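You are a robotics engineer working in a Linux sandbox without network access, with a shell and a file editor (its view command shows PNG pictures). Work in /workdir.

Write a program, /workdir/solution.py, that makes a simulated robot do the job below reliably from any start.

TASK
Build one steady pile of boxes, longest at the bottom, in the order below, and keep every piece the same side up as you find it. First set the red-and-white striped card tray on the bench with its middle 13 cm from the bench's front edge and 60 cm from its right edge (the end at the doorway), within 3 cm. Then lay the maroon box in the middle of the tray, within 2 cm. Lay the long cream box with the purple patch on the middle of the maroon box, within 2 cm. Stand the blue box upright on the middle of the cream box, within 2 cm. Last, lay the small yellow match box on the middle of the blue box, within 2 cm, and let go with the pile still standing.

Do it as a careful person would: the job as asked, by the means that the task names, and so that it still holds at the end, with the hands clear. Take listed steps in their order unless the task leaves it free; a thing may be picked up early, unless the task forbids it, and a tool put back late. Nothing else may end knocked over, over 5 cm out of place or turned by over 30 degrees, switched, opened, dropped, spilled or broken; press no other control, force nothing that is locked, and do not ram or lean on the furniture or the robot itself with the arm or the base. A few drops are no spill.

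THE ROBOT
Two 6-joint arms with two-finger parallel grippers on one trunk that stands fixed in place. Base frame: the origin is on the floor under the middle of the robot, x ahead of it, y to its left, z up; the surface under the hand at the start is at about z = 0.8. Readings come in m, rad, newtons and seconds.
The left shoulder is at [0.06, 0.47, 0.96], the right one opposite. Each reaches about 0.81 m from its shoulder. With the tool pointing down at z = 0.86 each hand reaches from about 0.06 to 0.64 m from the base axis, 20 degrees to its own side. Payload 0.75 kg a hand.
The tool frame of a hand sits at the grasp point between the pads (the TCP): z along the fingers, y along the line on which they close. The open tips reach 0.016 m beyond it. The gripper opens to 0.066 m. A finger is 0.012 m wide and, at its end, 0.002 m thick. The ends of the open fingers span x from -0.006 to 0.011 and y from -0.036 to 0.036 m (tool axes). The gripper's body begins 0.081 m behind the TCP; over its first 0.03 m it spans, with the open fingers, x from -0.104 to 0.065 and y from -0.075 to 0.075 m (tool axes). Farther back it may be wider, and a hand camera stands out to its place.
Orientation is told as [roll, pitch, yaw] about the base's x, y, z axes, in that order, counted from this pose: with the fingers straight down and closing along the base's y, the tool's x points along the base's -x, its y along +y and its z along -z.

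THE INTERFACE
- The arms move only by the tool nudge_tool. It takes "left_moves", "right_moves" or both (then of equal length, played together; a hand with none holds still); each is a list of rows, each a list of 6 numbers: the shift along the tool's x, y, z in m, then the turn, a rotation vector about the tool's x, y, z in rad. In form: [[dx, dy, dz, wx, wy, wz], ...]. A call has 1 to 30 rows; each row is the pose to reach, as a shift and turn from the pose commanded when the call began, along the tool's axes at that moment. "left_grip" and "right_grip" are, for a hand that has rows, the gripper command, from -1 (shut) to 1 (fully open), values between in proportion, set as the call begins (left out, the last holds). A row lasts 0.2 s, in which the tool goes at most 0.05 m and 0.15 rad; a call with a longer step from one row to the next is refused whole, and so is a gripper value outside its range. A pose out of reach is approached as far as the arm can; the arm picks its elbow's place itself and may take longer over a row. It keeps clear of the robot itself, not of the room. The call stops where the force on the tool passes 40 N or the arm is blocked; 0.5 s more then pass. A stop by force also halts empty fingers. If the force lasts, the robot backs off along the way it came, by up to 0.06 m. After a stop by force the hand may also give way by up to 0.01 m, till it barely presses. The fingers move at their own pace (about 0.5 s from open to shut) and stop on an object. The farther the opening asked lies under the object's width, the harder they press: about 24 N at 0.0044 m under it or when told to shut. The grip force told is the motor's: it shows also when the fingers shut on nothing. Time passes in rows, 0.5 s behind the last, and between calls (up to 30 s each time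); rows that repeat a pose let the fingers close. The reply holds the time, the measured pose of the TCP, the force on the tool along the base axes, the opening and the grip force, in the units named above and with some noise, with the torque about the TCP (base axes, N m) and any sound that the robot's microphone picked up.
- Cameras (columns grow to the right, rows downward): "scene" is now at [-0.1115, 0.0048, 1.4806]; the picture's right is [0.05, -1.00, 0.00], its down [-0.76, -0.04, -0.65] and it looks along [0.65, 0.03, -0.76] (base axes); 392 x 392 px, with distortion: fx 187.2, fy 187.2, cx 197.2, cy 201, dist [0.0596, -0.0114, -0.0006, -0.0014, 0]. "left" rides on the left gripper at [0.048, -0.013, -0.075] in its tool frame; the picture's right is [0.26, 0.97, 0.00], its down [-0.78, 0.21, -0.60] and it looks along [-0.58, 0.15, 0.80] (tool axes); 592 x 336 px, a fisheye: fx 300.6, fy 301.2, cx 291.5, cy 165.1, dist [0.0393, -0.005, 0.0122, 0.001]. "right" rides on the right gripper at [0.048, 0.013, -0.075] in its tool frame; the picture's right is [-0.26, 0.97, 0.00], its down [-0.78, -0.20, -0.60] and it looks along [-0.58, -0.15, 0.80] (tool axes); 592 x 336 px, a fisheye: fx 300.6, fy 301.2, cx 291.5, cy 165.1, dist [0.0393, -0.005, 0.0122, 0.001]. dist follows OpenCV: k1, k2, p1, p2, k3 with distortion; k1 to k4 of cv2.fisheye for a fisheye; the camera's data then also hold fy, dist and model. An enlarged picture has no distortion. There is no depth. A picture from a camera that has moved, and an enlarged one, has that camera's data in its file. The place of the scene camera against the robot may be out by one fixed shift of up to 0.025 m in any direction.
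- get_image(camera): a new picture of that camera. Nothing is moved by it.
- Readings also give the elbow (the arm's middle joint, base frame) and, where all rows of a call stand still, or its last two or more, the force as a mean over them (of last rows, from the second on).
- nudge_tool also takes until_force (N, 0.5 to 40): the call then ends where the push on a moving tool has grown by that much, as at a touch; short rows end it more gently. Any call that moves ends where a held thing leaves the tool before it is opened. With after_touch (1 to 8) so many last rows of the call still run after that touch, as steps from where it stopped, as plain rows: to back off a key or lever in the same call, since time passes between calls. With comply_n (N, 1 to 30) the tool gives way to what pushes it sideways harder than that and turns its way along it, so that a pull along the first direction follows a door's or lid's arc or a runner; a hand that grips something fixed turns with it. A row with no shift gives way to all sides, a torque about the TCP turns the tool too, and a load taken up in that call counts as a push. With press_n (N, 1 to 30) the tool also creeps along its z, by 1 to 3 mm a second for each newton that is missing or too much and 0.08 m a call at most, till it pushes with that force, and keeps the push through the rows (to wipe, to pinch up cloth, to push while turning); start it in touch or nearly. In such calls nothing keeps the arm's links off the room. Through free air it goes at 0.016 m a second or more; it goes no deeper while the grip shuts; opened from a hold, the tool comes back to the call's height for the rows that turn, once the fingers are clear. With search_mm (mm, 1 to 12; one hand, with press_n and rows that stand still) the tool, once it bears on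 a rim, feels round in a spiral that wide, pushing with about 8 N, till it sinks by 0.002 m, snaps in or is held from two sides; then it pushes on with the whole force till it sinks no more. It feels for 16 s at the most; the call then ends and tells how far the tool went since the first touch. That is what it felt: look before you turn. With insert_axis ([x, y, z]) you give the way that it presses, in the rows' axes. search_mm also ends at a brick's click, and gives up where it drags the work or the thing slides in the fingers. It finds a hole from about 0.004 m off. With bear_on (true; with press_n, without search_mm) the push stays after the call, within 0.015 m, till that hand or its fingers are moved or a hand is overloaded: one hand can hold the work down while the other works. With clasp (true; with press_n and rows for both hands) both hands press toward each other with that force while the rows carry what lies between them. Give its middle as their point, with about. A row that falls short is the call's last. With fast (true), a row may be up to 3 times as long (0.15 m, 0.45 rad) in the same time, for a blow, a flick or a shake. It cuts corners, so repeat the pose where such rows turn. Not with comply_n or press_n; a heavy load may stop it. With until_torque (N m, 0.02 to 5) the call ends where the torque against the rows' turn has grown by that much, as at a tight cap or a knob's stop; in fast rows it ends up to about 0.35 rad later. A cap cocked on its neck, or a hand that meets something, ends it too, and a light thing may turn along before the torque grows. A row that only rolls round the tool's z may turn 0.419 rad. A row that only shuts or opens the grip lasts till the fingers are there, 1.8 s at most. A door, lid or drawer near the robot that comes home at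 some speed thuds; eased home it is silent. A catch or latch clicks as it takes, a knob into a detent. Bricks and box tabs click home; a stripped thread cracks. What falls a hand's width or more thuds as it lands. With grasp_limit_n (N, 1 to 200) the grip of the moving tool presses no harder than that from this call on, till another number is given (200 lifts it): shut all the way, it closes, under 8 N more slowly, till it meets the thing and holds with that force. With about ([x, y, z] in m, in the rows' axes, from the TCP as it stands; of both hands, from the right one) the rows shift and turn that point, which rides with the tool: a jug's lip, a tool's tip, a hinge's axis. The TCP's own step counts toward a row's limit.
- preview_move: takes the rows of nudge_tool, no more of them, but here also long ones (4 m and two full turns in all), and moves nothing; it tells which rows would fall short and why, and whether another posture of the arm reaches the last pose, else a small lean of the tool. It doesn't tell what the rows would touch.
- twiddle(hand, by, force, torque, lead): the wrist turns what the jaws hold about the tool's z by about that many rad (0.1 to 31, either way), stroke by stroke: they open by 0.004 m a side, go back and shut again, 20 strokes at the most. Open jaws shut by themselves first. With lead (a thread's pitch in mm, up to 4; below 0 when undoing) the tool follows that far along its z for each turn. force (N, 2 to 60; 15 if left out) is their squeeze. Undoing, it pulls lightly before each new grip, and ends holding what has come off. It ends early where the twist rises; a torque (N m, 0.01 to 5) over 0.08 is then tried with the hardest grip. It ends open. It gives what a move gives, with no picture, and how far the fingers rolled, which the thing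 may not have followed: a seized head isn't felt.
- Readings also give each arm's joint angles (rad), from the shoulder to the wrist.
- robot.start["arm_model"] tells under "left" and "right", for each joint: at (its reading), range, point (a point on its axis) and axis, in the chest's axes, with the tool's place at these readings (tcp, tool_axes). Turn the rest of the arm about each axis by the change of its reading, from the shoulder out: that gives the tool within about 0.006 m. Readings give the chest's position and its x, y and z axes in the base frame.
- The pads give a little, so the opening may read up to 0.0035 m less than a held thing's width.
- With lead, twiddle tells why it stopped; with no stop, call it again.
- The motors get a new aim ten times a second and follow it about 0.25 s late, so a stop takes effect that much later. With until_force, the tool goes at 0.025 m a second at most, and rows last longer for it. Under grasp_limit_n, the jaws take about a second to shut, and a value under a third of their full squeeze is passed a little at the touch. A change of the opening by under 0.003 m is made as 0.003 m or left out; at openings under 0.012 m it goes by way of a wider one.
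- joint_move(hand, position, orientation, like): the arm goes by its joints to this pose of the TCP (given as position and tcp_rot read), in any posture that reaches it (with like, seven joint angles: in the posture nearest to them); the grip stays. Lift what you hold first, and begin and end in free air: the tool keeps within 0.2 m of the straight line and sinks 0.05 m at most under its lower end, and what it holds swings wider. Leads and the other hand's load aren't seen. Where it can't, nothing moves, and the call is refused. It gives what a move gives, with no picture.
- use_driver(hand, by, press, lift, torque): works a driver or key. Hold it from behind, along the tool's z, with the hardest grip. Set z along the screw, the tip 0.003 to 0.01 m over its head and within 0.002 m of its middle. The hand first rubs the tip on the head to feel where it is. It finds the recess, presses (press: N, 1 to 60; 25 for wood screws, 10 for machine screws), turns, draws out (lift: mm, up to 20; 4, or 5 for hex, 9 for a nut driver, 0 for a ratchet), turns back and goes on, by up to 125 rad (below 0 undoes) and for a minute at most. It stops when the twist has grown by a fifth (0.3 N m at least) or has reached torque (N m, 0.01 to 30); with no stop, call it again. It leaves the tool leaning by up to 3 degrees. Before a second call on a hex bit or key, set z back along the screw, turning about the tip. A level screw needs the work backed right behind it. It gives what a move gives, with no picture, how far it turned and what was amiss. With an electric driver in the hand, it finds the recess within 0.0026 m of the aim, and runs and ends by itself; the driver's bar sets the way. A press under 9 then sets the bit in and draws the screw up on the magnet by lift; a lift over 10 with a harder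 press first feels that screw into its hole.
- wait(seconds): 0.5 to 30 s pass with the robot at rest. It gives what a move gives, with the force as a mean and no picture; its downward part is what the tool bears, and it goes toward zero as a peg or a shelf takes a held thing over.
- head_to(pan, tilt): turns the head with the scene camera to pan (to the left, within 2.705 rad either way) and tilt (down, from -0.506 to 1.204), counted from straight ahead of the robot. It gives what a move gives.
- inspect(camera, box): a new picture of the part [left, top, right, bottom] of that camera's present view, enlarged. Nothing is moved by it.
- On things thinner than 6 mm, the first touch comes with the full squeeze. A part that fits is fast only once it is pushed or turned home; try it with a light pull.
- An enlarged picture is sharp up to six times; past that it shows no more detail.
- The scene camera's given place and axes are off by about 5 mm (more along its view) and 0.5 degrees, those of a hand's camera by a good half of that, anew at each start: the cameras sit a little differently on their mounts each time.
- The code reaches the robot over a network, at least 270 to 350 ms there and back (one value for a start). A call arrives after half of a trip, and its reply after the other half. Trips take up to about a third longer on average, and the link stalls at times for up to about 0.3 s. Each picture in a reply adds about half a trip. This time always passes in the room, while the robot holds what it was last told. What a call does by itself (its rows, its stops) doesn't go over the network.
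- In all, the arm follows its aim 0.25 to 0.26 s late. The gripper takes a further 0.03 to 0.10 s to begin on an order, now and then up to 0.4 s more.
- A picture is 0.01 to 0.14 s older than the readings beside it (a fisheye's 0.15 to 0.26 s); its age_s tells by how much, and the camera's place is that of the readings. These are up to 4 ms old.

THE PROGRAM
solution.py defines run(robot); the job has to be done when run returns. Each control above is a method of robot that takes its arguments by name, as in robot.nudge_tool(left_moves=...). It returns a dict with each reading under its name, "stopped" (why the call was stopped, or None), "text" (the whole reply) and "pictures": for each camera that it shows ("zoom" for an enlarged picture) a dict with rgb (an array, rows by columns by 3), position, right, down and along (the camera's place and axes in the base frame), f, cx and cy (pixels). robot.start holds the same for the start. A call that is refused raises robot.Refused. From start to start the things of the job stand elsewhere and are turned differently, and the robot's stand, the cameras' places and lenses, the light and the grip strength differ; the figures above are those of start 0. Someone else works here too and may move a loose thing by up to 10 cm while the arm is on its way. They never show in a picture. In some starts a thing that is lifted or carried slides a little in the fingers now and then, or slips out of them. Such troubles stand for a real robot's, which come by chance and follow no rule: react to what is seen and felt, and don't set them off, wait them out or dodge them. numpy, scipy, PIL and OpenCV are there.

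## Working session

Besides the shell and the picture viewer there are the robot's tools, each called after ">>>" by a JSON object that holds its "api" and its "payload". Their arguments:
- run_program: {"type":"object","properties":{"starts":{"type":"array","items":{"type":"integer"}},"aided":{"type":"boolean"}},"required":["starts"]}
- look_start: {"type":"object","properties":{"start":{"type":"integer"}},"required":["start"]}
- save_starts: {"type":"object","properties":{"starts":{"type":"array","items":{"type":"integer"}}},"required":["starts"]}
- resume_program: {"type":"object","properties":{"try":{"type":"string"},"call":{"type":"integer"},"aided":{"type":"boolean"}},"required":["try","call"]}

Start 0 reads:
clock: 0.0
left_position: [0.2678, 0.1128, 1.0847]
left_tcp_rot: [0.009, 0.007, 0.0]
left_wrist_force: [-0.3, -0.4, 0.3]
left_wrist_torque: [0.01, -0.01, -0.01]
left_gripper_width: 0.0661
left_grasp_force: 0.0
left_joint angles: [1.044, 0.201, 0.0, 1.227, 0.002, 1.723, 1.042]
left_elbow: [0.1201, 0.368, 1.242]
right_position: [0.3609, -0.2112, 1.0391]
right_tcp_rot: [-0.007, 0.011, 0.0]
right_wrist_force: [0.5, -0.4, 0.3]
right_wrist_torque: [-0.06, 0.07, -0.02]
right_gripper_width: 0.0661
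right_grasp_force: 0.2
right_joint angles: [0.71, 0.136, 0.0, 1.47, 0.002, 1.55, 0.709]
right_elbow: [0.135, -0.405, 1.2488]
chest position: [-0.0001, 0.0001, 0.96]
chest axes: [[1.0, 0.0, 0.0], [0.0, 1.0, 0.0], [0.0, 0.0, 1.0]]
head pan, tilt: [0.049, 0.869]
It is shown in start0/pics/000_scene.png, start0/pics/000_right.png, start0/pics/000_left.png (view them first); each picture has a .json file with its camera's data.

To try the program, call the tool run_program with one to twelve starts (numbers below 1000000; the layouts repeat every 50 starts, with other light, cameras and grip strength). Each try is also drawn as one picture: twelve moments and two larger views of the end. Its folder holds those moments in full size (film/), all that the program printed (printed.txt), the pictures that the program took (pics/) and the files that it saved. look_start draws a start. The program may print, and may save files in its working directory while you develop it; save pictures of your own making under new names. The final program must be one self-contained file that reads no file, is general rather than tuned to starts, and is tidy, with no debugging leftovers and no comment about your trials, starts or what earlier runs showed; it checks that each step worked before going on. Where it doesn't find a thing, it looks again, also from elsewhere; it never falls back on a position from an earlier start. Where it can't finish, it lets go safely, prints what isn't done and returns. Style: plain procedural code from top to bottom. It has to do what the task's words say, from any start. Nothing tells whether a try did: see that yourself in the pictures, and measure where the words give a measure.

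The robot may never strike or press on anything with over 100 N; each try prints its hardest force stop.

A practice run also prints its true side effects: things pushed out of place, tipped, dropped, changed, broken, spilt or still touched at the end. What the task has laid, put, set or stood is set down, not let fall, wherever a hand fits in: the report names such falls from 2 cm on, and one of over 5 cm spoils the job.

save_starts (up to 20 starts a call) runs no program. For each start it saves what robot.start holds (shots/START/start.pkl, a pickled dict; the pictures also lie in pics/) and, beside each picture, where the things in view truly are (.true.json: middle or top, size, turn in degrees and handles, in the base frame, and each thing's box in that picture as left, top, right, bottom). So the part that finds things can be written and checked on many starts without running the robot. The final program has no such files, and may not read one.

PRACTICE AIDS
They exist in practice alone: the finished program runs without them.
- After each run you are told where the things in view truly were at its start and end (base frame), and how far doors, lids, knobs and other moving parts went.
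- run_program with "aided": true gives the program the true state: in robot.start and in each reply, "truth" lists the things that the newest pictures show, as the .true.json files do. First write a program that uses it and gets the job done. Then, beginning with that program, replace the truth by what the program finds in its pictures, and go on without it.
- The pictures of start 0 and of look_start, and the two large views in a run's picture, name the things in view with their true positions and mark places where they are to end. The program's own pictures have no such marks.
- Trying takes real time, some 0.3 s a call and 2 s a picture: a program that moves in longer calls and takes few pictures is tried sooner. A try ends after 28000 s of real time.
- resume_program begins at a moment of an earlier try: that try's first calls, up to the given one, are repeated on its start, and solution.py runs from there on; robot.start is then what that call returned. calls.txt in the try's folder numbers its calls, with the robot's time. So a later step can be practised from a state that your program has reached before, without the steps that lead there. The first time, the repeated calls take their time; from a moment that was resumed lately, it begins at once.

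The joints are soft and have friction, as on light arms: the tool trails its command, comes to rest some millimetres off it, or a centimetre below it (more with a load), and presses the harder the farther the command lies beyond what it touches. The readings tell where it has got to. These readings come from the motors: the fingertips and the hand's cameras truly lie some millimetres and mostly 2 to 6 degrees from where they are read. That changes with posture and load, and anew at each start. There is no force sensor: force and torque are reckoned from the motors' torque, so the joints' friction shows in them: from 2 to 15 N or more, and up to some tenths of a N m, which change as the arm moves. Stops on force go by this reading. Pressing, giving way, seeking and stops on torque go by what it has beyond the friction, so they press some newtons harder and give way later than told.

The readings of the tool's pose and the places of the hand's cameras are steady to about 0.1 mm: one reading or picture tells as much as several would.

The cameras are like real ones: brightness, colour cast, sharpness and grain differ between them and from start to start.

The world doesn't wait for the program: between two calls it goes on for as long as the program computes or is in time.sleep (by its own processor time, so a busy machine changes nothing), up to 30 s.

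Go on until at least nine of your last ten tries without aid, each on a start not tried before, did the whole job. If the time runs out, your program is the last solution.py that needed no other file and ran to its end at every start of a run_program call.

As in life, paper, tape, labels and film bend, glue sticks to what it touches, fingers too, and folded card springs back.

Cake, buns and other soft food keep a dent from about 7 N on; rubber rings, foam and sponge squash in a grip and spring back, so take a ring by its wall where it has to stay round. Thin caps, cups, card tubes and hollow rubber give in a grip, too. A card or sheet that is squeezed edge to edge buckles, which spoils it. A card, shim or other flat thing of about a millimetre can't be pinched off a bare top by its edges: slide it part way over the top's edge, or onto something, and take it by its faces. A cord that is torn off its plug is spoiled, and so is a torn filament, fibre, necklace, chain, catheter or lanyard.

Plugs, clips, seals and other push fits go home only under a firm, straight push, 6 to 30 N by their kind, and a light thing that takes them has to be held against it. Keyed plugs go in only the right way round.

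```bash
cd /workdir; ls -laR . | head -50; cat start0/pics/*.json; nproc; python3 -c "import cv2, scipy, numpy; print(cv2.__version__, scipy.__version__, numpy.__version__)"
```

```text
.:
total 16
drwxr-xr-x  4 agent agent 4096 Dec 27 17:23 .
drwxr-xr-x 22 root  root  4096 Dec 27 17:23 ..
drwxr-xr-x  2 agent agent 4096 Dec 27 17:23 pics
drwxr-xr-x  3 agent agent 4096 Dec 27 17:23 start0

./pics:
total 8
drwxr-xr-x 2 agent agent 4096 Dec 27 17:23 .
drwxr-xr-x 4 agent agent 4096 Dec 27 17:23 ..

./start0:
total 12
drwxr-xr-x 3 agent agent 4096 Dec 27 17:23 .
drwxr-xr-x 4 agent agent 4096 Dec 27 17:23 ..
drwxr-xr-x 2 agent agent 4096 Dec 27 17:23 pics

./start0/pics:
total 868
drwxr-xr-x 2 agent agent   4096 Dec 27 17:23 .
drwxr-xr-x 3 agent agent   4096 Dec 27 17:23 ..
-rw-r--r-- 1 agent agent    272 Jan  1  1970 000_left.json
-rw-r--r-- 1 agent agent 319164 Jan  1  1970 000_left.png
-rw-r--r-- 1 agent agent    275 Jan  1  1970 000_right.json
-rw-r--r-- 1 agent agent 283521 Jan  1  1970 000_right.png
-rw-r--r-- 1 agent agent    279 Jan  1  1970 000_scene.json
-rw-r--r-- 1 agent agent 259169 Jan  1  1970 000_scene.png
{"position": [0.2201, 0.0999, 1.1602], "right": [-0.2537, 0.9672, 0.0095], "down": [0.7804, 0.1989, 0.5928], "along": [0.5715, 0.1578, -0.8053], "f": 300.6, "cx": 291.5, "cy": 165.1, "fy": 301.2, "dist": [0.0393, -0.005, 0.0122, 0.001], "model": "fisheye", "age_s": 0.226}{"position": [0.3132, -0.1984, 1.1141], "right": [0.2568, 0.9665, -0.0096], "down": [0.7822, -0.2019, 0.5894], "along": [0.5677, -0.1589, -0.8077], "f": 300.6, "cx": 291.5, "cy": 165.1, "fy": 301.2, "dist": [0.0393, -0.005, 0.0122, 0.001], "model": "fisheye", "age_s": 0.184}{"position": [-0.1115, 0.0048, 1.4806], "right": [0.0497, -0.9988, 0.0], "down": [-0.7623, -0.0379, -0.6461], "along":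 [0.6453, 0.0321, -0.7633], "f": 187.2, "cx": 197.2, "cy": 201.0, "fy": 187.2, "dist": [0.0596, -0.0114, -0.0006, -0.0014, 0], "model": "radial", "age_s": 0.024}2
4.12.0 1.16.1 2.3.5
```

View /workdir/start0/pics/000_scene.png

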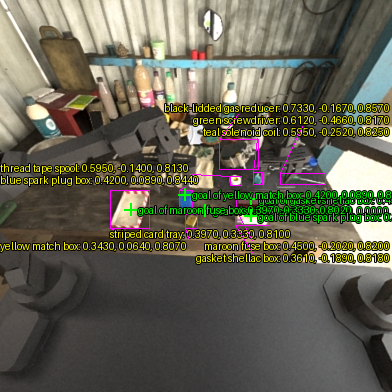

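View /workdir/start0/pics/000_left.png

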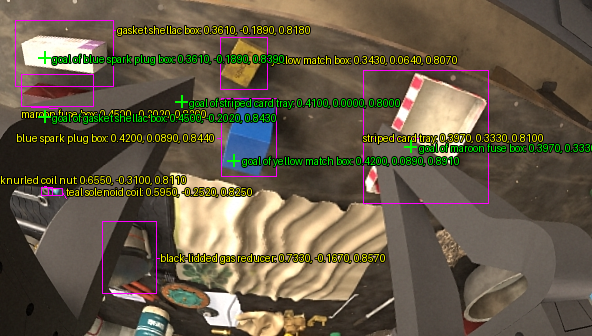

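View /workdir/start0/pics/000_right.png

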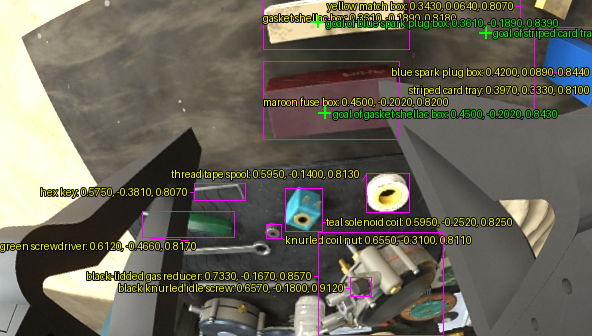

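>>> {"api": "save_starts", "payload": {"starts": [0,1,2,3,4,5,6,7,8,9,10,11,12,13,14,15,16,17,18,19]}}

```text
shots/0: start.pkl, pics/000_scene.true.json, pics/000_right.true.json, pics/000_left.true.json
shots/1: start.pkl, pics/000_scene.true.json, pics/000_right.true.json, pics/000_left.true.json
shots/2: start.pkl, pics/000_scene.true.json, pics/000_right.true.json, pics/000_left.true.json
shots/3: start.pkl, pics/000_scene.true.json, pics/000_right.true.json, pics/000_left.true.json
shots/4: start.pkl, pics/000_scene.true.json, pics/000_right.true.json, pics/000_left.true.json
shots/5: start.pkl, pics/000_scene.true.json, pics/000_right.true.json, pics/000_left.true.json
shots/6: start.pkl, pics/000_scene.true.json, pics/000_right.true.json, pics/000_left.true.json
shots/7: start.pkl, pics/000_scene.true.json, pics/000_right.true.json, pics/000_left.true.json
shots/8: start.pkl, pics/000_scene.true.json, pics/000_right.true.json, pics/000_left.true.json
shots/9: start.pkl, pics/000_scene.true.json, pics/000_right.true.json, pics/000_left.true.json
shots/10: start.pkl, pics/000_scene.true.json, pics/000_right.true.json, pics/000_left.true.json
shots/11: start.pkl, pics/000_scene.true.json, pics/000_right.true.json, pics/000_left.true.json
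shots/12: start.pkl, pics/000_scene.true.json, pics/000_right.true.json, pics/000_left.true.json
shots/13: start.pkl, pics/000_scene.true.json, pics/000_right.true.json, pics/000_left.true.json
shots/14: start.pkl, pics/000_scene.true.json, pics/000_right.true.json, pics/000_left.true.json
shots/15: start.pkl, pics/000_scene.true.json, pics/000_right.true.json, pics/000_left.true.json
shots/16: start.pkl, pics/000_scene.true.json, pics/000_right.true.json, pics/000_left.true.json
shots/17: start.pkl, pics/000_scene.true.json, pics/000_right.true.json, pics/000_left.true.json
shots/18: start.pkl, pics/000_scene.true.json, pics/000_right.true.json, pics/000_left.true.json
shots/19: start.pkl, pics/000_scene.true.json, pics/000_right.true.json, pics/000_left.true.json
```

```bash
cd /workdir; ls -R shots/0; cat shots/0/pics/000_scene.true.json; echo; python3 -c "
import pickle
d=pickle.load(open('shots/0/start.pkl','rb'))
for k,v in d.items():
    if k=='pictures':
        for c,p in v.items():
            print(c,{a:(b if a!='rgb' else b.shape) for a,b in p.items()})
    else: print(k,':',v)
"
```

```text
shots/0:
pics
start.pkl

shots/0/pics:
000_left.json
000_left.png
000_left.true.json
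000_right.json
000_right.png
000_right.true.json
000_scene.json
000_scene.png
000_scene.true.json
{"time_s": 0.0, "things": [{"name": "striped card tray", "centre": [0.397, 0.333, 0.81], "size": [0.188, 0.108, 0.021], "yaw": 0.0, "tilt": 0, "foot_top_z": [0.8, 0.821], "box": [110, 190, 149, 228]}, {"name": "bench front strip", "top": [0.41, 0.03, 0.8], "size": [1.16, 0.25], "yaw": -90.0}, {"name": "maroon fuse box", "centre": [0.45, -0.202, 0.82], "size": [0.13, 0.055, 0.04], "yaw": -90.0, "tilt": 0, "foot_top_z": [0.8, 0.84], "box": [236, 194, 269, 210]}, {"name": "striped card tray", "top": [0.397, 0.333, 0.802], "size": [0.17, 0.09], "yaw": 0.0}, {"name": "gasket shellac box", "centre": [0.361, -0.189, 0.818], "size": [0.124, 0.032, 0.036], "yaw": -90.0, "tilt": 0, "foot_top_z": [0.8, 0.836], "box": [235, 212, 269, 225]}, {"name": "blue spark plug box", "centre": [0.42, 0.089, 0.844], "size": [0.046, 0.05, 0.088], "yaw": 85.0, "tilt": 0, "foot_top_z": [0.8, 0.888], "box": [179, 190, 192, 212]}, {"name": "yellow match box", "centre": [0.343, 0.064, 0.807], "size": [0.05, 0.036, 0.015], "yaw": -18.0, "tilt": 0, "foot_top_z": [0.8, 0.815], "box": [185, 214, 197, 228]}, {"name": "black knurled idle screw", "centre": [0.657, -0.18, 0.912], "size": [0.019, 0.018, 0.032], "yaw": 168.0, "tilt": 61, "foot_top_z": [0.896, 0.928]}, {"name": "teal solenoid coil", "centre": [0.595, -0.252, 0.825], "size": [0.036, 0.051, 0.04], "yaw": -125.0, "tilt": 0, "foot_top_z": [0.805, 0.844], "box": [253, 172, 262, 184]}, {"name": "thread tape spool", "centre": [0.595, -0.14, 0.813], "size": [0.056, 0.053, 0.016], "yaw": -80.0, "tilt": 0, "foot_top_z": [0.805, 0.821], "box": [230, 176, 241, 185]}, {"name": "hex key", "centre": [0.575, -0.381, 0.807], "size": [0.087, 0.028, 0.004], "yaw": -88.0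, "tilt": 0, "foot_top_z": [0.805, 0.809]}, {"name": "knurled coil nut", "centre": [0.655, -0.31, 0.811], "size": [0.022, 0.019, 0.013], "yaw": -90.0, "tilt": 0, "foot_top_z": [0.805, 0.818]}, {"name": "green screwdriver", "centre": [0.612, -0.466, 0.817], "size": [0.201, 0.024, 0.028], "yaw": -107.0, "tilt": 30, "foot_top_z": [0.799, 0.835], "box": [280, 173, 325, 184]}, {"name": "black-lidded gas reducer", "centre": [0.733, -0.167, 0.857], "size": [0.171, 0.127, 0.188], "yaw": 168.0, "tilt": 61, "foot_top_z": [0.756, 0.959], "box": [219, 139, 258, 169]}]}
stopped : None
text : clock: 0.0
left_position: [0.2678, 0.1128, 1.0847]
left_tcp_rot: [0.009, 0.007, 0.0]
left_wrist_force: [-0.3, -0.4, 0.3]
left_wrist_torque: [0.01, -0.01, -0.01]
left_gripper_width: 0.0661
left_grasp_force: 0.0
left_joint angles: [1.044, 0.201, 0.0, 1.227, 0.002, 1.723, 1.042]
left_elbow: [0.1201, 0.368, 1.242]
right_position: [0.3609, -0.2112, 1.0391]
right_tcp_rot: [-0.007, 0.011, 0.0]
right_wrist_force: [0.5, -0.4, 0.3]
right_wrist_torque: [-0.06, 0.07, -0.02]
right_gripper_width: 0.0661
right_grasp_force: 0.2
right_joint angles: [0.71, 0.136, 0.0, 1.47, 0.002, 1.55, 0.709]
right_elbow: [0.135, -0.405, 1.2488]
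chest position: [-0.0001, 0.0001, 0.96]
chest axes: [[1.0, 0.0, 0.0], [0.0, 1.0, 0.0], [0.0, 0.0, 1.0]]
head pan, tilt: [0.049, 0.869]
clock : 0.0
left_position : [0.2678, 0.1128, 1.0847]
left_tcp_rot : [0.009, 0.007, 0.0]
left_wrist_force : [-0.3, -0.4, 0.3]
left_wrist_torque : [0.01, -0.01, -0.01]
left_gripper_width : 0.0661
left_grasp_force : 0.0
left_joint angles : [1.044, 0.201, 0.0, 1.227, 0.002, 1.723, 1.042]
left_elbow : [0.1201, 0.368, 1.242]
right_position : [0.3609, -0.2112, 1.0391]
right_tcp_rot : [-0.007, 0.011, 0.0]
right_wrist_force : [0.5, -0.4, 0.3]
right_wrist_torque : [-0.06, 0.07, -0.02]
right_gripper_width : 0.0661
right_grasp_force : 0.2
right_joint angles : [0.71, 0.136, 0.0, 1.47, 0.002, 1.55, 0.709]
right_elbow : [0.135, -0.405, 1.2488]
chest position : [-0.0001, 0.0001, 0.96]
chest axes : [[1.0, 0.0, 0.0], [0.0, 1.0, 0.0], [0.0, 0.0, 1.0]]
head pan, tilt : [0.049, 0.869]
scene {'position': array([-0.1115,  0.0048,  1.4806]), 'right': array([ 0.0497, -0.9988,  0.    ]), 'down': array([-0.7623, -0.0379, -0.6461]), 'along': array([ 0.6453,  0.0321, -0.7633]), 'f': 187.2, 'cx': 197.2, 'cy': 201.0, 'fy': 187.2, 'dist': array([ 0.0596, -0.0114, -0.0006, -0.0014,  0.    ]), 'model': 'radial', 'age_s': 0.024, 'rgb': (392, 392, 3)}
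right {'position': array([ 0.3132, -0.1984,  1.1141]), 'right': array([ 0.2568,  0.9665, -0.0096]), 'down': array([ 0.7822, -0.2019,  0.5894]), 'along': array([ 0.5677, -0.1589, -0.8077]), 'f': 300.6, 'cx': 291.5, 'cy': 165.1, 'fy': 301.2, 'dist': array([ 0.0393, -0.005 ,  0.0122,  0.001 ]), 'model': 'fisheye', 'age_s': 0.184, 'rgb': (336, 592, 3)}
left {'position': array([0.2201, 0.0999, 1.1602]), 'right': array([-0.2537,  0.9672,  0.0095]), 'down': array([0.7804, 0.1989, 0.5928]), 'along': array([ 0.5715,  0.1578, -0.8053]), 'f': 300.6, 'cx': 291.5, 'cy': 165.1, 'fy': 301.2, 'dist': array([ 0.0393, -0.005 ,  0.0122,  0.001 ]), 'model': 'fisheye', 'age_s': 0.226, 'rgb': (336, 592, 3)}
arm_model : {'left': {'at': [1.04353, 0.20141, 0.0, 1.22749, 0.00192, 1.72334, 1.04249], 'range': [[-3.05433, 3.05433], [-1.81514, 1.22173], [0.0, 0.0], [0.03491, 3.10669], [-3.05433, 3.05433], [-1.8326, 2.19911], [-3.05433, 3.05433]], 'point': [[0.06, 0.47, -0.048], [0.06, 0.47, 0.0], [0.06, 0.47, 0.0], [0.1196, 0.3677, 0.282], [0.2192, 0.1966, 0.3103], [0.269, 0.111, 0.3244], [0.2682, 0.1119, 0.2197]], 'axis': [[0.0, 0.0, -1.0], [0.8642, 0.5031, 0.0], [0.0, 0.0, 0.0], [0.8642, 0.5031, 0.0], [-0.498, 0.8556, -0.1414], [0.8644, 0.5029, -0.002], [0.0071, -0.0083, 0.9999]], 'slides': [False, False, False, False, False, False, False], 'tcp': [0.2676, 0.1127, 0.1247], 'tool_axes': [[-1.0, 0.0007, 0.0063], [0.0007, 1.0, 0.0083], [-0.0063, 0.0083, -0.9999]]}, 'right': {'at': [0.70948, 0.13544, 0.0, 1.46904, 0.00209, 1.5502, 0.70773], 'range': [[-3.05433, 3.05433], [-1.81514, 1.22173], [0.0, 0.0], [0.03491, 3.10669], [-3.05433, 3.05433], [-1.8326, 2.19911], [-3.05433, 3.05433]], 'point': [[0.06, -0.47, -0.0481], [0.06, -0.47, 0.0], [0.06, -0.47, 0.0], [0.1355, -0.4052, 0.2892], [0.2872, -0.275, 0.2825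], [0.363, -0.2099, 0.2791], [0.3618, -0.2106, 0.1744]], 'axis': [[0.0, 0.0, 1.0], [-0.6514, 0.7587, 0.0], [0.0, 0.0, 0.0], [-0.6514, 0.7587, 0.0], [0.7583, 0.6511, -0.0336], [-0.6514, 0.7587, 0.0021], [-0.0113, -0.0069, -0.9999]], 'slides': [False, False, False, False, False, False, False], 'tcp': [0.3608, -0.2112, 0.0794], 'tool_axes': [[-0.9999, -0.0008, 0.0105], [-0.0009, 1.0, -0.0069], [-0.0105, -0.0069, -0.9999]]}}
```

>>> {"api": "save_starts", "payload": {"starts": [20,21,22,23,24,25,26,27,28,29]}}

```text
shots/20: start.pkl, pics/000_scene.true.json, pics/000_right.true.json, pics/000_left.true.json
shots/21: start.pkl, pics/000_scene.true.json, pics/000_right.true.json, pics/000_left.true.json
shots/22: start.pkl, pics/000_scene.true.json, pics/000_right.true.json, pics/000_left.true.json
shots/23: start.pkl, pics/000_scene.true.json, pics/000_right.true.json, pics/000_left.true.json
shots/24: start.pkl, pics/000_scene.true.json, pics/000_right.true.json, pics/000_left.true.json
shots/25: start.pkl, pics/000_scene.true.json, pics/000_right.true.json, pics/000_left.true.json
shots/26: start.pkl, pics/000_scene.true.json, pics/000_right.true.json, pics/000_left.true.json
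shots/27: start.pkl, pics/000_scene.true.json, pics/000_right.true.json, pics/000_left.true.json
shots/28: start.pkl, pics/000_scene.true.json, pics/000_right.true.json, pics/000_left.true.json
shots/29: start.pkl, pics/000_scene.true.json, pics/000_right.true.json, pics/000_left.true.json
```

```bash
cd /workdir; cat > lst.py <<'E'
import json,glob,pickle,sys
import numpy as np
for s in range(50):
    try: d=pickle.load(open(f'shots/{s}/start.pkl','rb'))
    except: continue
    T={}
    for c in ['scene','left','right']:
        t=json.load(open(f'shots/{s}/pics/000_{c}.true.json'))
        for x in t['things']:
            T[x['name']+('_top' if 'top' in x else '')]=x
    print('==',s,d['left_position'],d['right_position'],d['head pan, tilt'],d['pictures']['scene']['position'],d['chest position'])
    for n in ['bench front strip_top','striped card tray','maroon fuse box','gasket shellac box','blue spark plug box','yellow match box']:
        x=T.get(n)
        if x is None: print('  ',n,'missing'); continue
        print('  %-24s'%n,x.get('centre',x.get('top')),x['size'],x['yaw'],x.get('tilt'))
E
python3 lst.py
```

```text
== 0 [0.2678, 0.1128, 1.0847] [0.3609, -0.2112, 1.0391] [0.049, 0.869] [-0.1115  0.0048  1.4806] [-0.0001, 0.0001, 0.96]
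  bench front strip_top    [0.41, 0.03, 0.8] [1.16, 0.25] -90.0 None
  striped card tray        [0.397, 0.333, 0.81] [0.188, 0.108, 0.021] 0.0 0
  maroon fuse box          [0.45, -0.202, 0.82] [0.13, 0.055, 0.04] -90.0 0
  gasket shellac box       [0.361, -0.189, 0.818] [0.124, 0.032, 0.036] -90.0 0
  blue spark plug box      [0.42, 0.089, 0.844] [0.046, 0.05, 0.088] 85.0 0
  yellow match box         [0.343, 0.064, 0.807] [0.05, 0.036, 0.015] -18.0 0
== 1 [0.3368, 0.1089, 1.0045] [0.3099, -0.1722, 1.075] [0.056, 1.033] [-0.1249  0.0047  1.466 ] [0.0001, 0.0001, 0.96]
  bench front strip_top    [0.41, 0.03, 0.8] [1.16, 0.25] -90.0 None
  striped card tray        [0.388, 0.345, 0.81] [0.188, 0.108, 0.021] 0.0 0
  maroon fuse box          [0.487, -0.245, 0.82] [0.13, 0.055, 0.04] -90.0 0
  gasket shellac box       [0.345, -0.301, 0.818] [0.124, 0.032, 0.036] -90.0 0
  blue spark plug box      [0.46, 0.011, 0.844] [0.046, 0.05, 0.088] 0.0 0
  yellow match box         [0.366, 0.015, 0.807] [0.05, 0.036, 0.015] 35.0 0
== 2 [0.2809, 0.0727, 1.0789] [0.4006, -0.2294, 1.0053] [0.07, 0.998] [-0.1219  0.006   1.4689] [-0.0, -0.0001, 0.96]
  bench front strip_top    [0.41, 0.03, 0.8] [1.16, 0.25] -90.0 None
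  striped card tray        [0.412, 0.384, 0.81] [0.188, 0.108, 0.021] 0.0 0
  maroon fuse box          [0.508, -0.192, 0.82] [0.13, 0.055, 0.04] -90.0 0
  gasket shellac box       [0.389, -0.223, 0.818] [0.124, 0.032, 0.036] -90.0 0
  blue spark plug box      [0.442, 0.107, 0.844] [0.046, 0.05, 0.088] 27.0 0
  yellow match box         [0.3, -0.011, 0.807] [0.05, 0.036, 0.015] 95.0 0
== 3 [0.3247, 0.1416, 1.0347] [0.2707, -0.1043, 1.0744] [0.112, 1.028] [-0.1248  0.0092  1.4664] [0.0, -0.0, 0.9601]
  bench front strip_top    [0.41, 0.08, 0.8] [1.16, 0.25] -90.0 None
  striped card tray        [0.419, 0.323, 0.81] [0.188, 0.108, 0.021] 0.0 0
  maroon fuse box          [0.437, -0.15, 0.82] [0.13, 0.055, 0.04] -90.0 0
  gasket shellac box       [0.346, -0.204, 0.818] [0.124, 0.032, 0.036] -90.0 0
  blue spark plug box      [0.491, 0.018, 0.844] [0.046, 0.05, 0.088] 84.0 0
  yellow match box         [0.369, 0.132, 0.807] [0.05, 0.036, 0.015] -56.0 0
== 4 [0.2661, 0.1168, 1.0759] [0.3258, -0.1379, 1.0047] [-0.093, 1.038] [-0.1256 -0.0075  1.4656] [0.0001, 0.0001, 0.96]
  bench front strip_top    [0.46, 0.08, 0.8] [1.16, 0.25] -90.0 None
  striped card tray        [0.441, 0.345, 0.81] [0.188, 0.108, 0.021] 0.0 0
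  maroon fuse box          [0.463, -0.173, 0.82] [0.13, 0.055, 0.04] -90.0 0
  gasket shellac box       [0.402, -0.22, 0.818] [0.124, 0.032, 0.036] -90.0 0
  blue spark plug box      [0.441, 0.198, 0.844] [0.046, 0.05, 0.088] -21.0 0
  yellow match box         [0.409, 0.011, 0.807] [0.05, 0.036, 0.015] -65.0 0
== 5 [0.2874, 0.0389, 1.0372] [0.3928, -0.3289, 1.0693] [-0.03, 0.792] [-0.106  -0.0029  1.4881] [-0.0002, 0.0002, 0.96]
  bench front strip_top    [0.41, -0.02, 0.8] [1.16, 0.25] -90.0 None
  striped card tray        [0.429, 0.28, 0.81] [0.188, 0.108, 0.021] 0.0 0
  maroon fuse box          [0.496, -0.228, 0.82] [0.13, 0.055, 0.04] -90.0 0
  gasket shellac box       [0.376, -0.316, 0.818] [0.124, 0.032, 0.036] -90.0 0
  blue spark plug box      [0.393, -0.048, 0.844] [0.046, 0.05, 0.088] 89.0 0
  yellow match box         [0.307, -0.013, 0.807] [0.05, 0.036, 0.015] -63.0 0
== 6 [0.3305, 0.1259, 1.0044] [0.3267, -0.1368, 1.0044] [0.063, 0.716] [-0.1013  0.0066  1.4961] [-0.0, -0.0, 0.96]
  bench front strip_top    [0.41, 0.03, 0.8] [1.16, 0.25] -90.0 None
  striped card tray        [0.384, 0.372, 0.81] [0.188, 0.108, 0.021] 0.0 0
  maroon fuse box          [0.511, -0.191, 0.82] [0.13, 0.055, 0.04] -90.0 0
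  gasket shellac box       [0.353, -0.242, 0.818] [0.124, 0.032, 0.036] -90.0 0
  blue spark plug box      [0.499, 0.085, 0.844] [0.046, 0.05, 0.088] 135.0 0
  yellow match box         [0.307, 0.049, 0.807] [0.05, 0.036, 0.015] -118.0 0
== 7 [0.3391, 0.1028, 1.0383] [0.3478, -0.2319, 1.0553] [0.03, 0.668] [-0.0984  0.0031  1.5012] [-0.0001, 0.0001, 0.9601]
  bench front strip_top    [0.46, 0.03, 0.8] [1.16, 0.25] -90.0 None
  striped card tray        [0.482, 0.284, 0.81] [0.188, 0.108, 0.021] 0.0 0
  maroon fuse box          [0.555, -0.218, 0.82] [0.13, 0.055, 0.04] -90.0 0
  gasket shellac box       [0.466, -0.216, 0.818] [0.124, 0.032, 0.036] -90.0 0
  blue spark plug box      [0.54, 0.031, 0.844] [0.046, 0.05, 0.088] 17.0 0
  yellow match box         [0.407, 0.085, 0.807] [0.05, 0.036, 0.015] -55.0 0
== 8 [0.2836, 0.0638, 1.088] [0.264, -0.1206, 1.0881] [0.054, 0.967] [-0.1193  0.0048  1.4716] [-0.0001, 0.0001, 0.9601]
   bench front strip_top missing
  striped card tray        [0.38, 0.286, 0.81] [0.188, 0.108, 0.021] 0.0 0
  maroon fuse box          [0.426, -0.193, 0.82] [0.13, 0.055, 0.04] -90.0 0
  gasket shellac box       [0.339, -0.205, 0.818] [0.124, 0.032, 0.036] -90.0 0
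  blue spark plug box      [0.412, 0.024, 0.844] [0.046, 0.05, 0.088] 42.0 0
  yellow match box         [0.318, 0.18, 0.807] [0.05, 0.036, 0.015] -10.0 0
== 9 [0.2795, 0.0777, 1.0773] [0.3151, -0.1613, 1.0327] [0.061, 1.091] [-0.1302  0.0048  1.4614] [0.0, -0.0001, 0.9602]
  bench front strip_top    [0.36, 0.03, 0.8] [1.16, 0.25] -90.0 None
  striped card tray        [0.326, 0.317, 0.81] [0.188, 0.108, 0.021] 0.0 0
  maroon fuse box          [0.464, -0.196, 0.82] [0.13, 0.055, 0.04] -90.0 0
  gasket shellac box       [0.407, -0.193, 0.818] [0.124, 0.032, 0.036] -90.0 0
  blue spark plug box      [0.429, 0.07, 0.844] [0.046, 0.05, 0.088] -56.0 0
  yellow match box         [0.329, 0.01, 0.807] [0.05, 0.036, 0.015] -168.0 0
== 10 [0.3479, 0.0664, 1.0339] [0.3923, -0.3264, 1.0625] [-0.037, 1.138] [-0.1346 -0.0027  1.4579] [0.0001, 0.0001, 0.96]
  bench front strip_top    [0.41, -0.02, 0.8] [1.16, 0.25] -90.0 None
  striped card tray        [0.369, 0.201, 0.81] [0.188, 0.108, 0.021] 0.0 0
  maroon fuse box          [0.395, -0.287, 0.82] [0.13, 0.055, 0.04] -90.0 0
  gasket shellac box       [0.322, -0.269, 0.818] [0.124, 0.032, 0.036] -90.0 0
  blue spark plug box      [0.399, 0.069, 0.844] [0.046, 0.05, 0.088] 75.0 0
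  yellow match box         [0.379, -0.055, 0.807] [0.05, 0.036, 0.015] 88.0 0
== 11 [0.2891, 0.0268, 1.0498] [0.3869, -0.3536, 1.1] [-0.035, 0.719] [-0.1014 -0.0038  1.4957] [-0.0, 0.0001, 0.9602]
  bench front strip_top    [0.41, -0.02, 0.8] [1.16, 0.25] -90.0 None
  striped card tray        [0.414, 0.259, 0.81] [0.188, 0.108, 0.021] 0.0 0
  maroon fuse box          [0.425, -0.247, 0.82] [0.13, 0.055, 0.04] -90.0 0
  gasket shellac box       [0.349, -0.326, 0.818] [0.124, 0.032, 0.036] -90.0 0
  blue spark plug box      [0.474, -0.045, 0.844] [0.046, 0.05, 0.088] -123.0 0
  yellow match box         [0.357, -0.003, 0.807] [0.05, 0.036, 0.015] 149.0 0
== 12 [0.3449, 0.0802, 1.0037] [0.4003, -0.349, 1.0573] [-0.019, 0.834] [-0.1088 -0.0019  1.484 ] [0.0001, -0.0001, 0.96]
  bench front strip_top    [0.41, -0.02, 0.8] [1.16, 0.25] -90.0 None
  striped card tray        [0.419, 0.245, 0.81] [0.188, 0.108, 0.021] 0.0 0
  maroon fuse box          [0.482, -0.295, 0.82] [0.13, 0.055, 0.04] -90.0 0
  gasket shellac box       [0.412, -0.317, 0.818] [0.124, 0.032, 0.036] -90.0 0
  blue spark plug box      [0.499, 0.07, 0.844] [0.046, 0.05, 0.088] -129.0 0
  yellow match box         [0.338, -0.085, 0.807] [0.05, 0.036, 0.015] -160.0 0
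== 13 [0.3483, 0.061, 1.0034] [0.406, -0.3528, 1.0917] [-0.012, 0.831] [-1.0860e-01 -1.1000e-03  1.4844e+00] [0.0001, 0.0001, 0.9599]
  bench front strip_top    [0.36, -0.02, 0.8] [1.16, 0.25] -90.0 None
  striped card tray        [0.296, 0.142, 0.81] [0.188, 0.108, 0.021] 0.0 0
  maroon fuse box          [0.419, -0.316, 0.82] [0.13, 0.055, 0.04] -90.0 0
  gasket shellac box       [0.355, -0.306, 0.818] [0.124, 0.032, 0.036] -90.0 0
  blue spark plug box      [0.447, 0.058, 0.844] [0.046, 0.05, 0.088] -149.0 0
  yellow match box         [0.366, -0.034, 0.807] [0.05, 0.036, 0.015] -41.0 0
== 14 [0.2734, 0.0983, 1.0743] [0.2959, -0.1948, 1.1021] [0.017, 0.73] [-0.102   0.0018  1.4947] [0.0, -0.0001, 0.96]
  bench front strip_top    [0.46, 0.03, 0.8] [1.16, 0.25] -90.0 None
  striped card tray        [0.487, 0.309, 0.81] [0.188, 0.108, 0.021] 0.0 0
  maroon fuse box          [0.457, -0.237, 0.82] [0.13, 0.055, 0.04] -90.0 0
  gasket shellac box       [0.353, -0.244, 0.818] [0.124, 0.032, 0.036] -90.0 0
  blue spark plug box      [0.485, 0.04, 0.844] [0.046, 0.05, 0.088] 12.0 0
  yellow match box         [0.434, 0.13, 0.807] [0.05, 0.036, 0.015] 126.0 0
== 15 [0.3363, 0.1131, 1.0511] [0.3801, -0.1754, 1.0043] [0.035, 1.031] [-0.1247  0.0029  1.4661] [0.0001, -0.0002, 0.96]
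  bench front strip_top    [0.41, 0.03, 0.8] [1.16, 0.25] -90.0 None
  striped card tray        [0.381, 0.331, 0.81] [0.188, 0.108, 0.021] 0.0 0
  maroon fuse box          [0.462, -0.251, 0.82] [0.13, 0.055, 0.04] -90.0 0
  gasket shellac box       [0.403, -0.2, 0.818] [0.124, 0.032, 0.036] -90.0 0
  blue spark plug box      [0.487, 0.047, 0.844] [0.046, 0.05, 0.088] -72.0 0
  yellow match box         [0.303, 0.085, 0.807] [0.05, 0.036, 0.015] -23.0 0
== 16 [0.2816, 0.0701, 1.0797] [0.2945, -0.1971, 1.1184] [0.016, 0.85] [-1.0990e-01  1.4000e-03  1.4825e+00] [-0.0001, -0.0002, 0.96]
  bench front strip_top    [0.41, 0.03, 0.8] [1.16, 0.25] -90.0 None
  striped card tray        [0.431, 0.216, 0.81] [0.188, 0.108, 0.021] 0.0 0
  maroon fuse box          [0.498, -0.216, 0.82] [0.13, 0.055, 0.04] -90.0 0
  gasket shellac box       [0.432, -0.234, 0.818] [0.124, 0.032, 0.036] -90.0 0
  blue spark plug box      [0.458, 0.104, 0.844] [0.046, 0.05, 0.088] -150.0 0
  yellow match box         [0.331, 0.028, 0.807] [0.05, 0.036, 0.015] -179.0 0
== 17 [0.3517, 0.0433, 1.003] [0.304, -0.1827, 1.1049] [0.065, 0.869] [-0.1116  0.0062  1.4805] [-0.0001, -0.0001, 0.9599]
  bench front strip_top    [0.36, 0.03, 0.8] [1.16, 0.25] -90.0 None
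  striped card tray        [0.389, 0.189, 0.81] [0.188, 0.108, 0.021] 0.0 0
  maroon fuse box          [0.381, -0.222, 0.82] [0.13, 0.055, 0.04] -90.0 0
  gasket shellac box       [0.317, -0.243, 0.818] [0.124, 0.032, 0.036] -90.0 0
  blue spark plug box      [0.427, 0.043, 0.844] [0.046, 0.05, 0.088] -115.0 0
  yellow match box         [0.306, 0.036, 0.807] [0.05, 0.036, 0.015] -50.0 0
== 18 [0.3648, 0.2047, 1.0407] [0.3276, -0.1342, 1.0531] [-0.019, 0.846] [-0.1097 -0.0018  1.4827] [-0.0001, -0.0001, 0.96]
  bench front strip_top    [0.46, 0.08, 0.8] [1.16, 0.25] -90.0 None
  striped card tray        [0.474, 0.319, 0.81] [0.188, 0.108, 0.021] 0.0 0
  maroon fuse box          [0.517, -0.164, 0.82] [0.13, 0.055, 0.04] -90.0 0
  gasket shellac box       [0.427, -0.134, 0.818] [0.124, 0.032, 0.036] -90.0 0
  blue spark plug box      [0.465, 0.193, 0.844] [0.046, 0.05, 0.088] -3.0 0
  yellow match box         [0.448, 0.066, 0.807] [0.05, 0.036, 0.015] 50.0 0
== 19 [0.3728, 0.1899, 1.0281] [0.3146, -0.1619, 1.0924] [0.12, 1.045] [-0.1265  0.0098  1.465 ] [-0.0001, 0.0, 0.9598]
  bench front strip_top    [0.36, 0.08, 0.8] [1.16, 0.25] -90.0 None
  striped card tray        [0.314, 0.402, 0.81] [0.188, 0.108, 0.021] 0.0 0
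  maroon fuse box          [0.393, -0.227, 0.82] [0.13, 0.055, 0.04] -90.0 0
  gasket shellac box       [0.242, -0.141, 0.818] [0.124, 0.032, 0.036] -90.0 0
  blue spark plug box      [0.448, 0.107, 0.844] [0.046, 0.05, 0.088] -84.0 0
  yellow match box         [0.297, 0.084, 0.807] [0.05, 0.036, 0.015] -106.0 0
== 20 [0.3393, 0.1017, 1.0046] [0.3716, -0.2449, 1.0475] [0.059, 0.902] [-0.1141  0.0054  1.4775] [-0.0, 0.0001, 0.9601]
  bench front strip_top    [0.41, 0.03, 0.8] [1.16, 0.25] -90.0 None
  striped card tray        [0.376, 0.222, 0.81] [0.188, 0.108, 0.021] 0.0 0
  maroon fuse box          [0.432, -0.242, 0.82] [0.13, 0.055, 0.04] -90.0 0
  gasket shellac box       [0.315, -0.203, 0.818] [0.124, 0.032, 0.036] -90.0 0
  blue spark plug box      [0.433, 0.119, 0.844] [0.046, 0.05, 0.088] -121.0 0
  yellow match box         [0.4, 0.012, 0.807] [0.05, 0.036, 0.015] 177.0 0
== 21 [0.2659, 0.1161, 1.0802] [0.3344, -0.1159, 1.0046] [0.129, 0.92] [-0.1161  0.0118  1.4758] [-0.0, 0.0001, 0.9599]
  bench front strip_top    [0.41, 0.08, 0.8] [1.16, 0.25] -90.0 None
  striped card tray        [0.425, 0.377, 0.81] [0.188, 0.108, 0.021] 0.0 0
  maroon fuse box          [0.445, -0.121, 0.82] [0.13, 0.055, 0.04] -90.0 0
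  gasket shellac box       [0.353, -0.163, 0.818] [0.124, 0.032, 0.036] -90.0 0
  blue spark plug box      [0.504, 0.224, 0.844] [0.046, 0.05, 0.088] -2.0 0
  yellow match box         [0.397, 0.084, 0.807] [0.05, 0.036, 0.015] -102.0 0
== 22 [0.3506, 0.0539, 1.0379] [0.3461, -0.2355, 1.0794] [0.056, 0.745] [-0.1031  0.0058  1.4931] [-0.0, 0.0001, 0.9599]
  bench front strip_top    [0.41, 0.03, 0.8] [1.16, 0.25] -90.0 None
  striped card tray        [0.431, 0.275, 0.81] [0.188, 0.108, 0.021] 0.0 0
  maroon fuse box          [0.481, -0.195, 0.82] [0.13, 0.055, 0.04] -90.0 0
  gasket shellac box       [0.374, -0.229, 0.818] [0.124, 0.032, 0.036] -90.0 0
  blue spark plug box      [0.396, -0.005, 0.844] [0.046, 0.05, 0.088] -125.0 0
  yellow match box         [0.316, -0.01, 0.807] [0.05, 0.036, 0.015] -131.0 0
== 23 [0.2819, 0.0659, 1.0441] [0.37, -0.195, 1.0056] [0.009, 1.03] [-1.2440e-01  7.0000e-04  1.4663e+00] [-0.0002, 0.0001, 0.9598]
  bench front strip_top    [0.46, 0.03, 0.8] [1.16, 0.25] -90.0 None
  striped card tray        [0.446, 0.266, 0.81] [0.188, 0.108, 0.021] 0.0 0
  maroon fuse box          [0.528, -0.282, 0.82] [0.13, 0.055, 0.04] -90.0 0
  gasket shellac box       [0.38, -0.276, 0.818] [0.124, 0.032, 0.036] -90.0 0
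  blue spark plug box      [0.468, 0.08, 0.844] [0.046, 0.05, 0.088] 28.0 0
  yellow match box         [0.354, -0.023, 0.807] [0.05, 0.036, 0.015] -44.0 0
== 24 [0.3385, 0.1033, 1.0354] [0.3523, -0.2741, 1.0689] [-0.051, 0.906] [-0.1143 -0.0048  1.4771] [0.0, 0.0001, 0.9601]
  bench front strip_top    [0.41, -0.02, 0.8] [1.16, 0.25] -90.0 None
  striped card tray        [0.374, 0.214, 0.81] [0.188, 0.108, 0.021] 0.0 0
  maroon fuse box          [0.431, -0.234, 0.82] [0.13, 0.055, 0.04] -90.0 0
  gasket shellac box       [0.351, -0.277, 0.818] [0.124, 0.032, 0.036] -90.0 0
  blue spark plug box      [0.435, 0.021, 0.844] [0.046, 0.05, 0.088] -7.0 0
  yellow match box         [0.352, 0.108, 0.807] [0.05, 0.036, 0.015] 175.0 0
== 25 [0.2829, 0.0652, 1.0706] [0.309, -0.173, 1.112] [0.028, 0.819] [-0.1077  0.0028  1.4856] [-0.0001, 0.0, 0.96]
  bench front strip_top    [0.41, 0.03, 0.8] [1.16, 0.25] -90.0 None
  striped card tray        [0.411, 0.322, 0.81] [0.188, 0.108, 0.021] 0.0 0
  maroon fuse box          [0.406, -0.232, 0.82] [0.13, 0.055, 0.04] -90.0 0
  gasket shellac box       [0.294, -0.223, 0.818] [0.124, 0.032, 0.036] -90.0 0
  blue spark plug box      [0.465, -0.035, 0.844] [0.046, 0.05, 0.088] 4.0 0
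  yellow match box         [0.39, 0.017, 0.807] [0.05, 0.036, 0.015] -15.0 0
== 26 [0.2841, 0.0584, 1.0602] [0.2961, -0.194, 1.1078] [0.054, 0.812] [-0.1074  0.0053  1.4862] [-0.0, -0.0001, 0.96]
  bench front strip_top    [0.41, 0.03, 0.8] [1.16, 0.25] -90.0 None
  striped card tray        [0.429, 0.305, 0.81] [0.188, 0.108, 0.021] 0.0 0
  maroon fuse box          [0.451, -0.277, 0.82] [0.13, 0.055, 0.04] -90.0 0
  gasket shellac box       [0.297, -0.174, 0.818] [0.124, 0.032, 0.036] -90.0 0
  blue spark plug box      [0.401, 0.096, 0.844] [0.046, 0.05, 0.088] 48.0 0
  yellow match box         [0.342, -0.001, 0.807] [0.05, 0.036, 0.015] -106.0 0
== 27 [0.3376, 0.1066, 1.0043] [0.3693, -0.1954, 1.0056] [0.047, 0.838] [-0.1092  0.0047  1.4836] [0.0001, -0.0001, 0.96]
  bench front strip_top    [0.46, 0.03, 0.8] [1.16, 0.25] -90.0 None
  striped card tray        [0.487, 0.271, 0.81] [0.188, 0.108, 0.021] 0.0 0
  maroon fuse box          [0.446, -0.25, 0.82] [0.13, 0.055, 0.04] -90.0 0
  gasket shellac box       [0.376, -0.175, 0.818] [0.124, 0.032, 0.036] -90.0 0
  blue spark plug box      [0.489, 0.103, 0.844] [0.046, 0.05, 0.088] -98.0 0
  yellow match box         [0.363, 0.172, 0.807] [0.05, 0.036, 0.015] -74.0 0
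== 28 [0.2809, 0.0716, 1.0812] [0.3201, -0.1513, 1.0497] [0.017, 0.937] [-0.1166  0.0017  1.4743] [0.0001, 0.0001, 0.96]
  bench front strip_top    [0.41, 0.03, 0.8] [1.16, 0.25] -90.0 None
  striped card tray        [0.397, 0.354, 0.81] [0.188, 0.108, 0.021] 0.0 0
  maroon fuse box          [0.438, -0.229, 0.82] [0.13, 0.055, 0.04] -90.0 0
  gasket shellac box       [0.298, -0.237, 0.818] [0.124, 0.032, 0.036] -90.0 0
  blue spark plug box      [0.495, 0.05, 0.844] [0.046, 0.05, 0.088] -103.0 0
  yellow match box         [0.368, 0.089, 0.807] [0.05, 0.036, 0.015] -175.0 0
== 29 [0.2818, 0.0705, 1.0831] [0.3097, -0.2817, 1.1498] [-0.014, 0.75] [-1.0320e-01 -1.4000e-03  1.4925e+00] [0.0002, 0.0001, 0.9601]
  bench front strip_top    [0.41, -0.02, 0.8] [1.16, 0.25] -90.0 None
  striped card tray        [0.429, 0.227, 0.81] [0.188, 0.108, 0.021] 0.0 0
  maroon fuse box          [0.471, -0.243, 0.82] [0.13, 0.055, 0.04] -90.0 0
  gasket shellac box       [0.293, -0.24, 0.818] [0.124, 0.032, 0.036] -90.0 0
  blue spark plug box      [0.425, -0.066, 0.844] [0.046, 0.05, 0.088] -83.0 0
  yellow match box         [0.372, 0.052, 0.807] [0.05, 0.036, 0.015] 43.0 0
```

```bash
cd /workdir; mkdir -p v; cat > mont.py <<'E'
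import sys,cv2,pickle,numpy as np
s=int(sys.argv[1])
d=pickle.load(open(f'shots/{s}/start.pkl','rb'))
P=d['pictures']
a=cv2.resize(P['scene']['rgb'],None,fx=3,fy=3,interpolation=cv2.INTER_CUBIC)
cv2.imwrite('v/scene.png',a[...,::-1])
b=np.vstack([cv2.resize(P[c]['rgb'],None,fx=2,fy=2,interpolation=cv2.INTER_CUBIC) for c in ['left','right']])
cv2.imwrite('v/hands.png',b[...,::-1])
E
python3 mont.py 0
```

```text
(no output)
```

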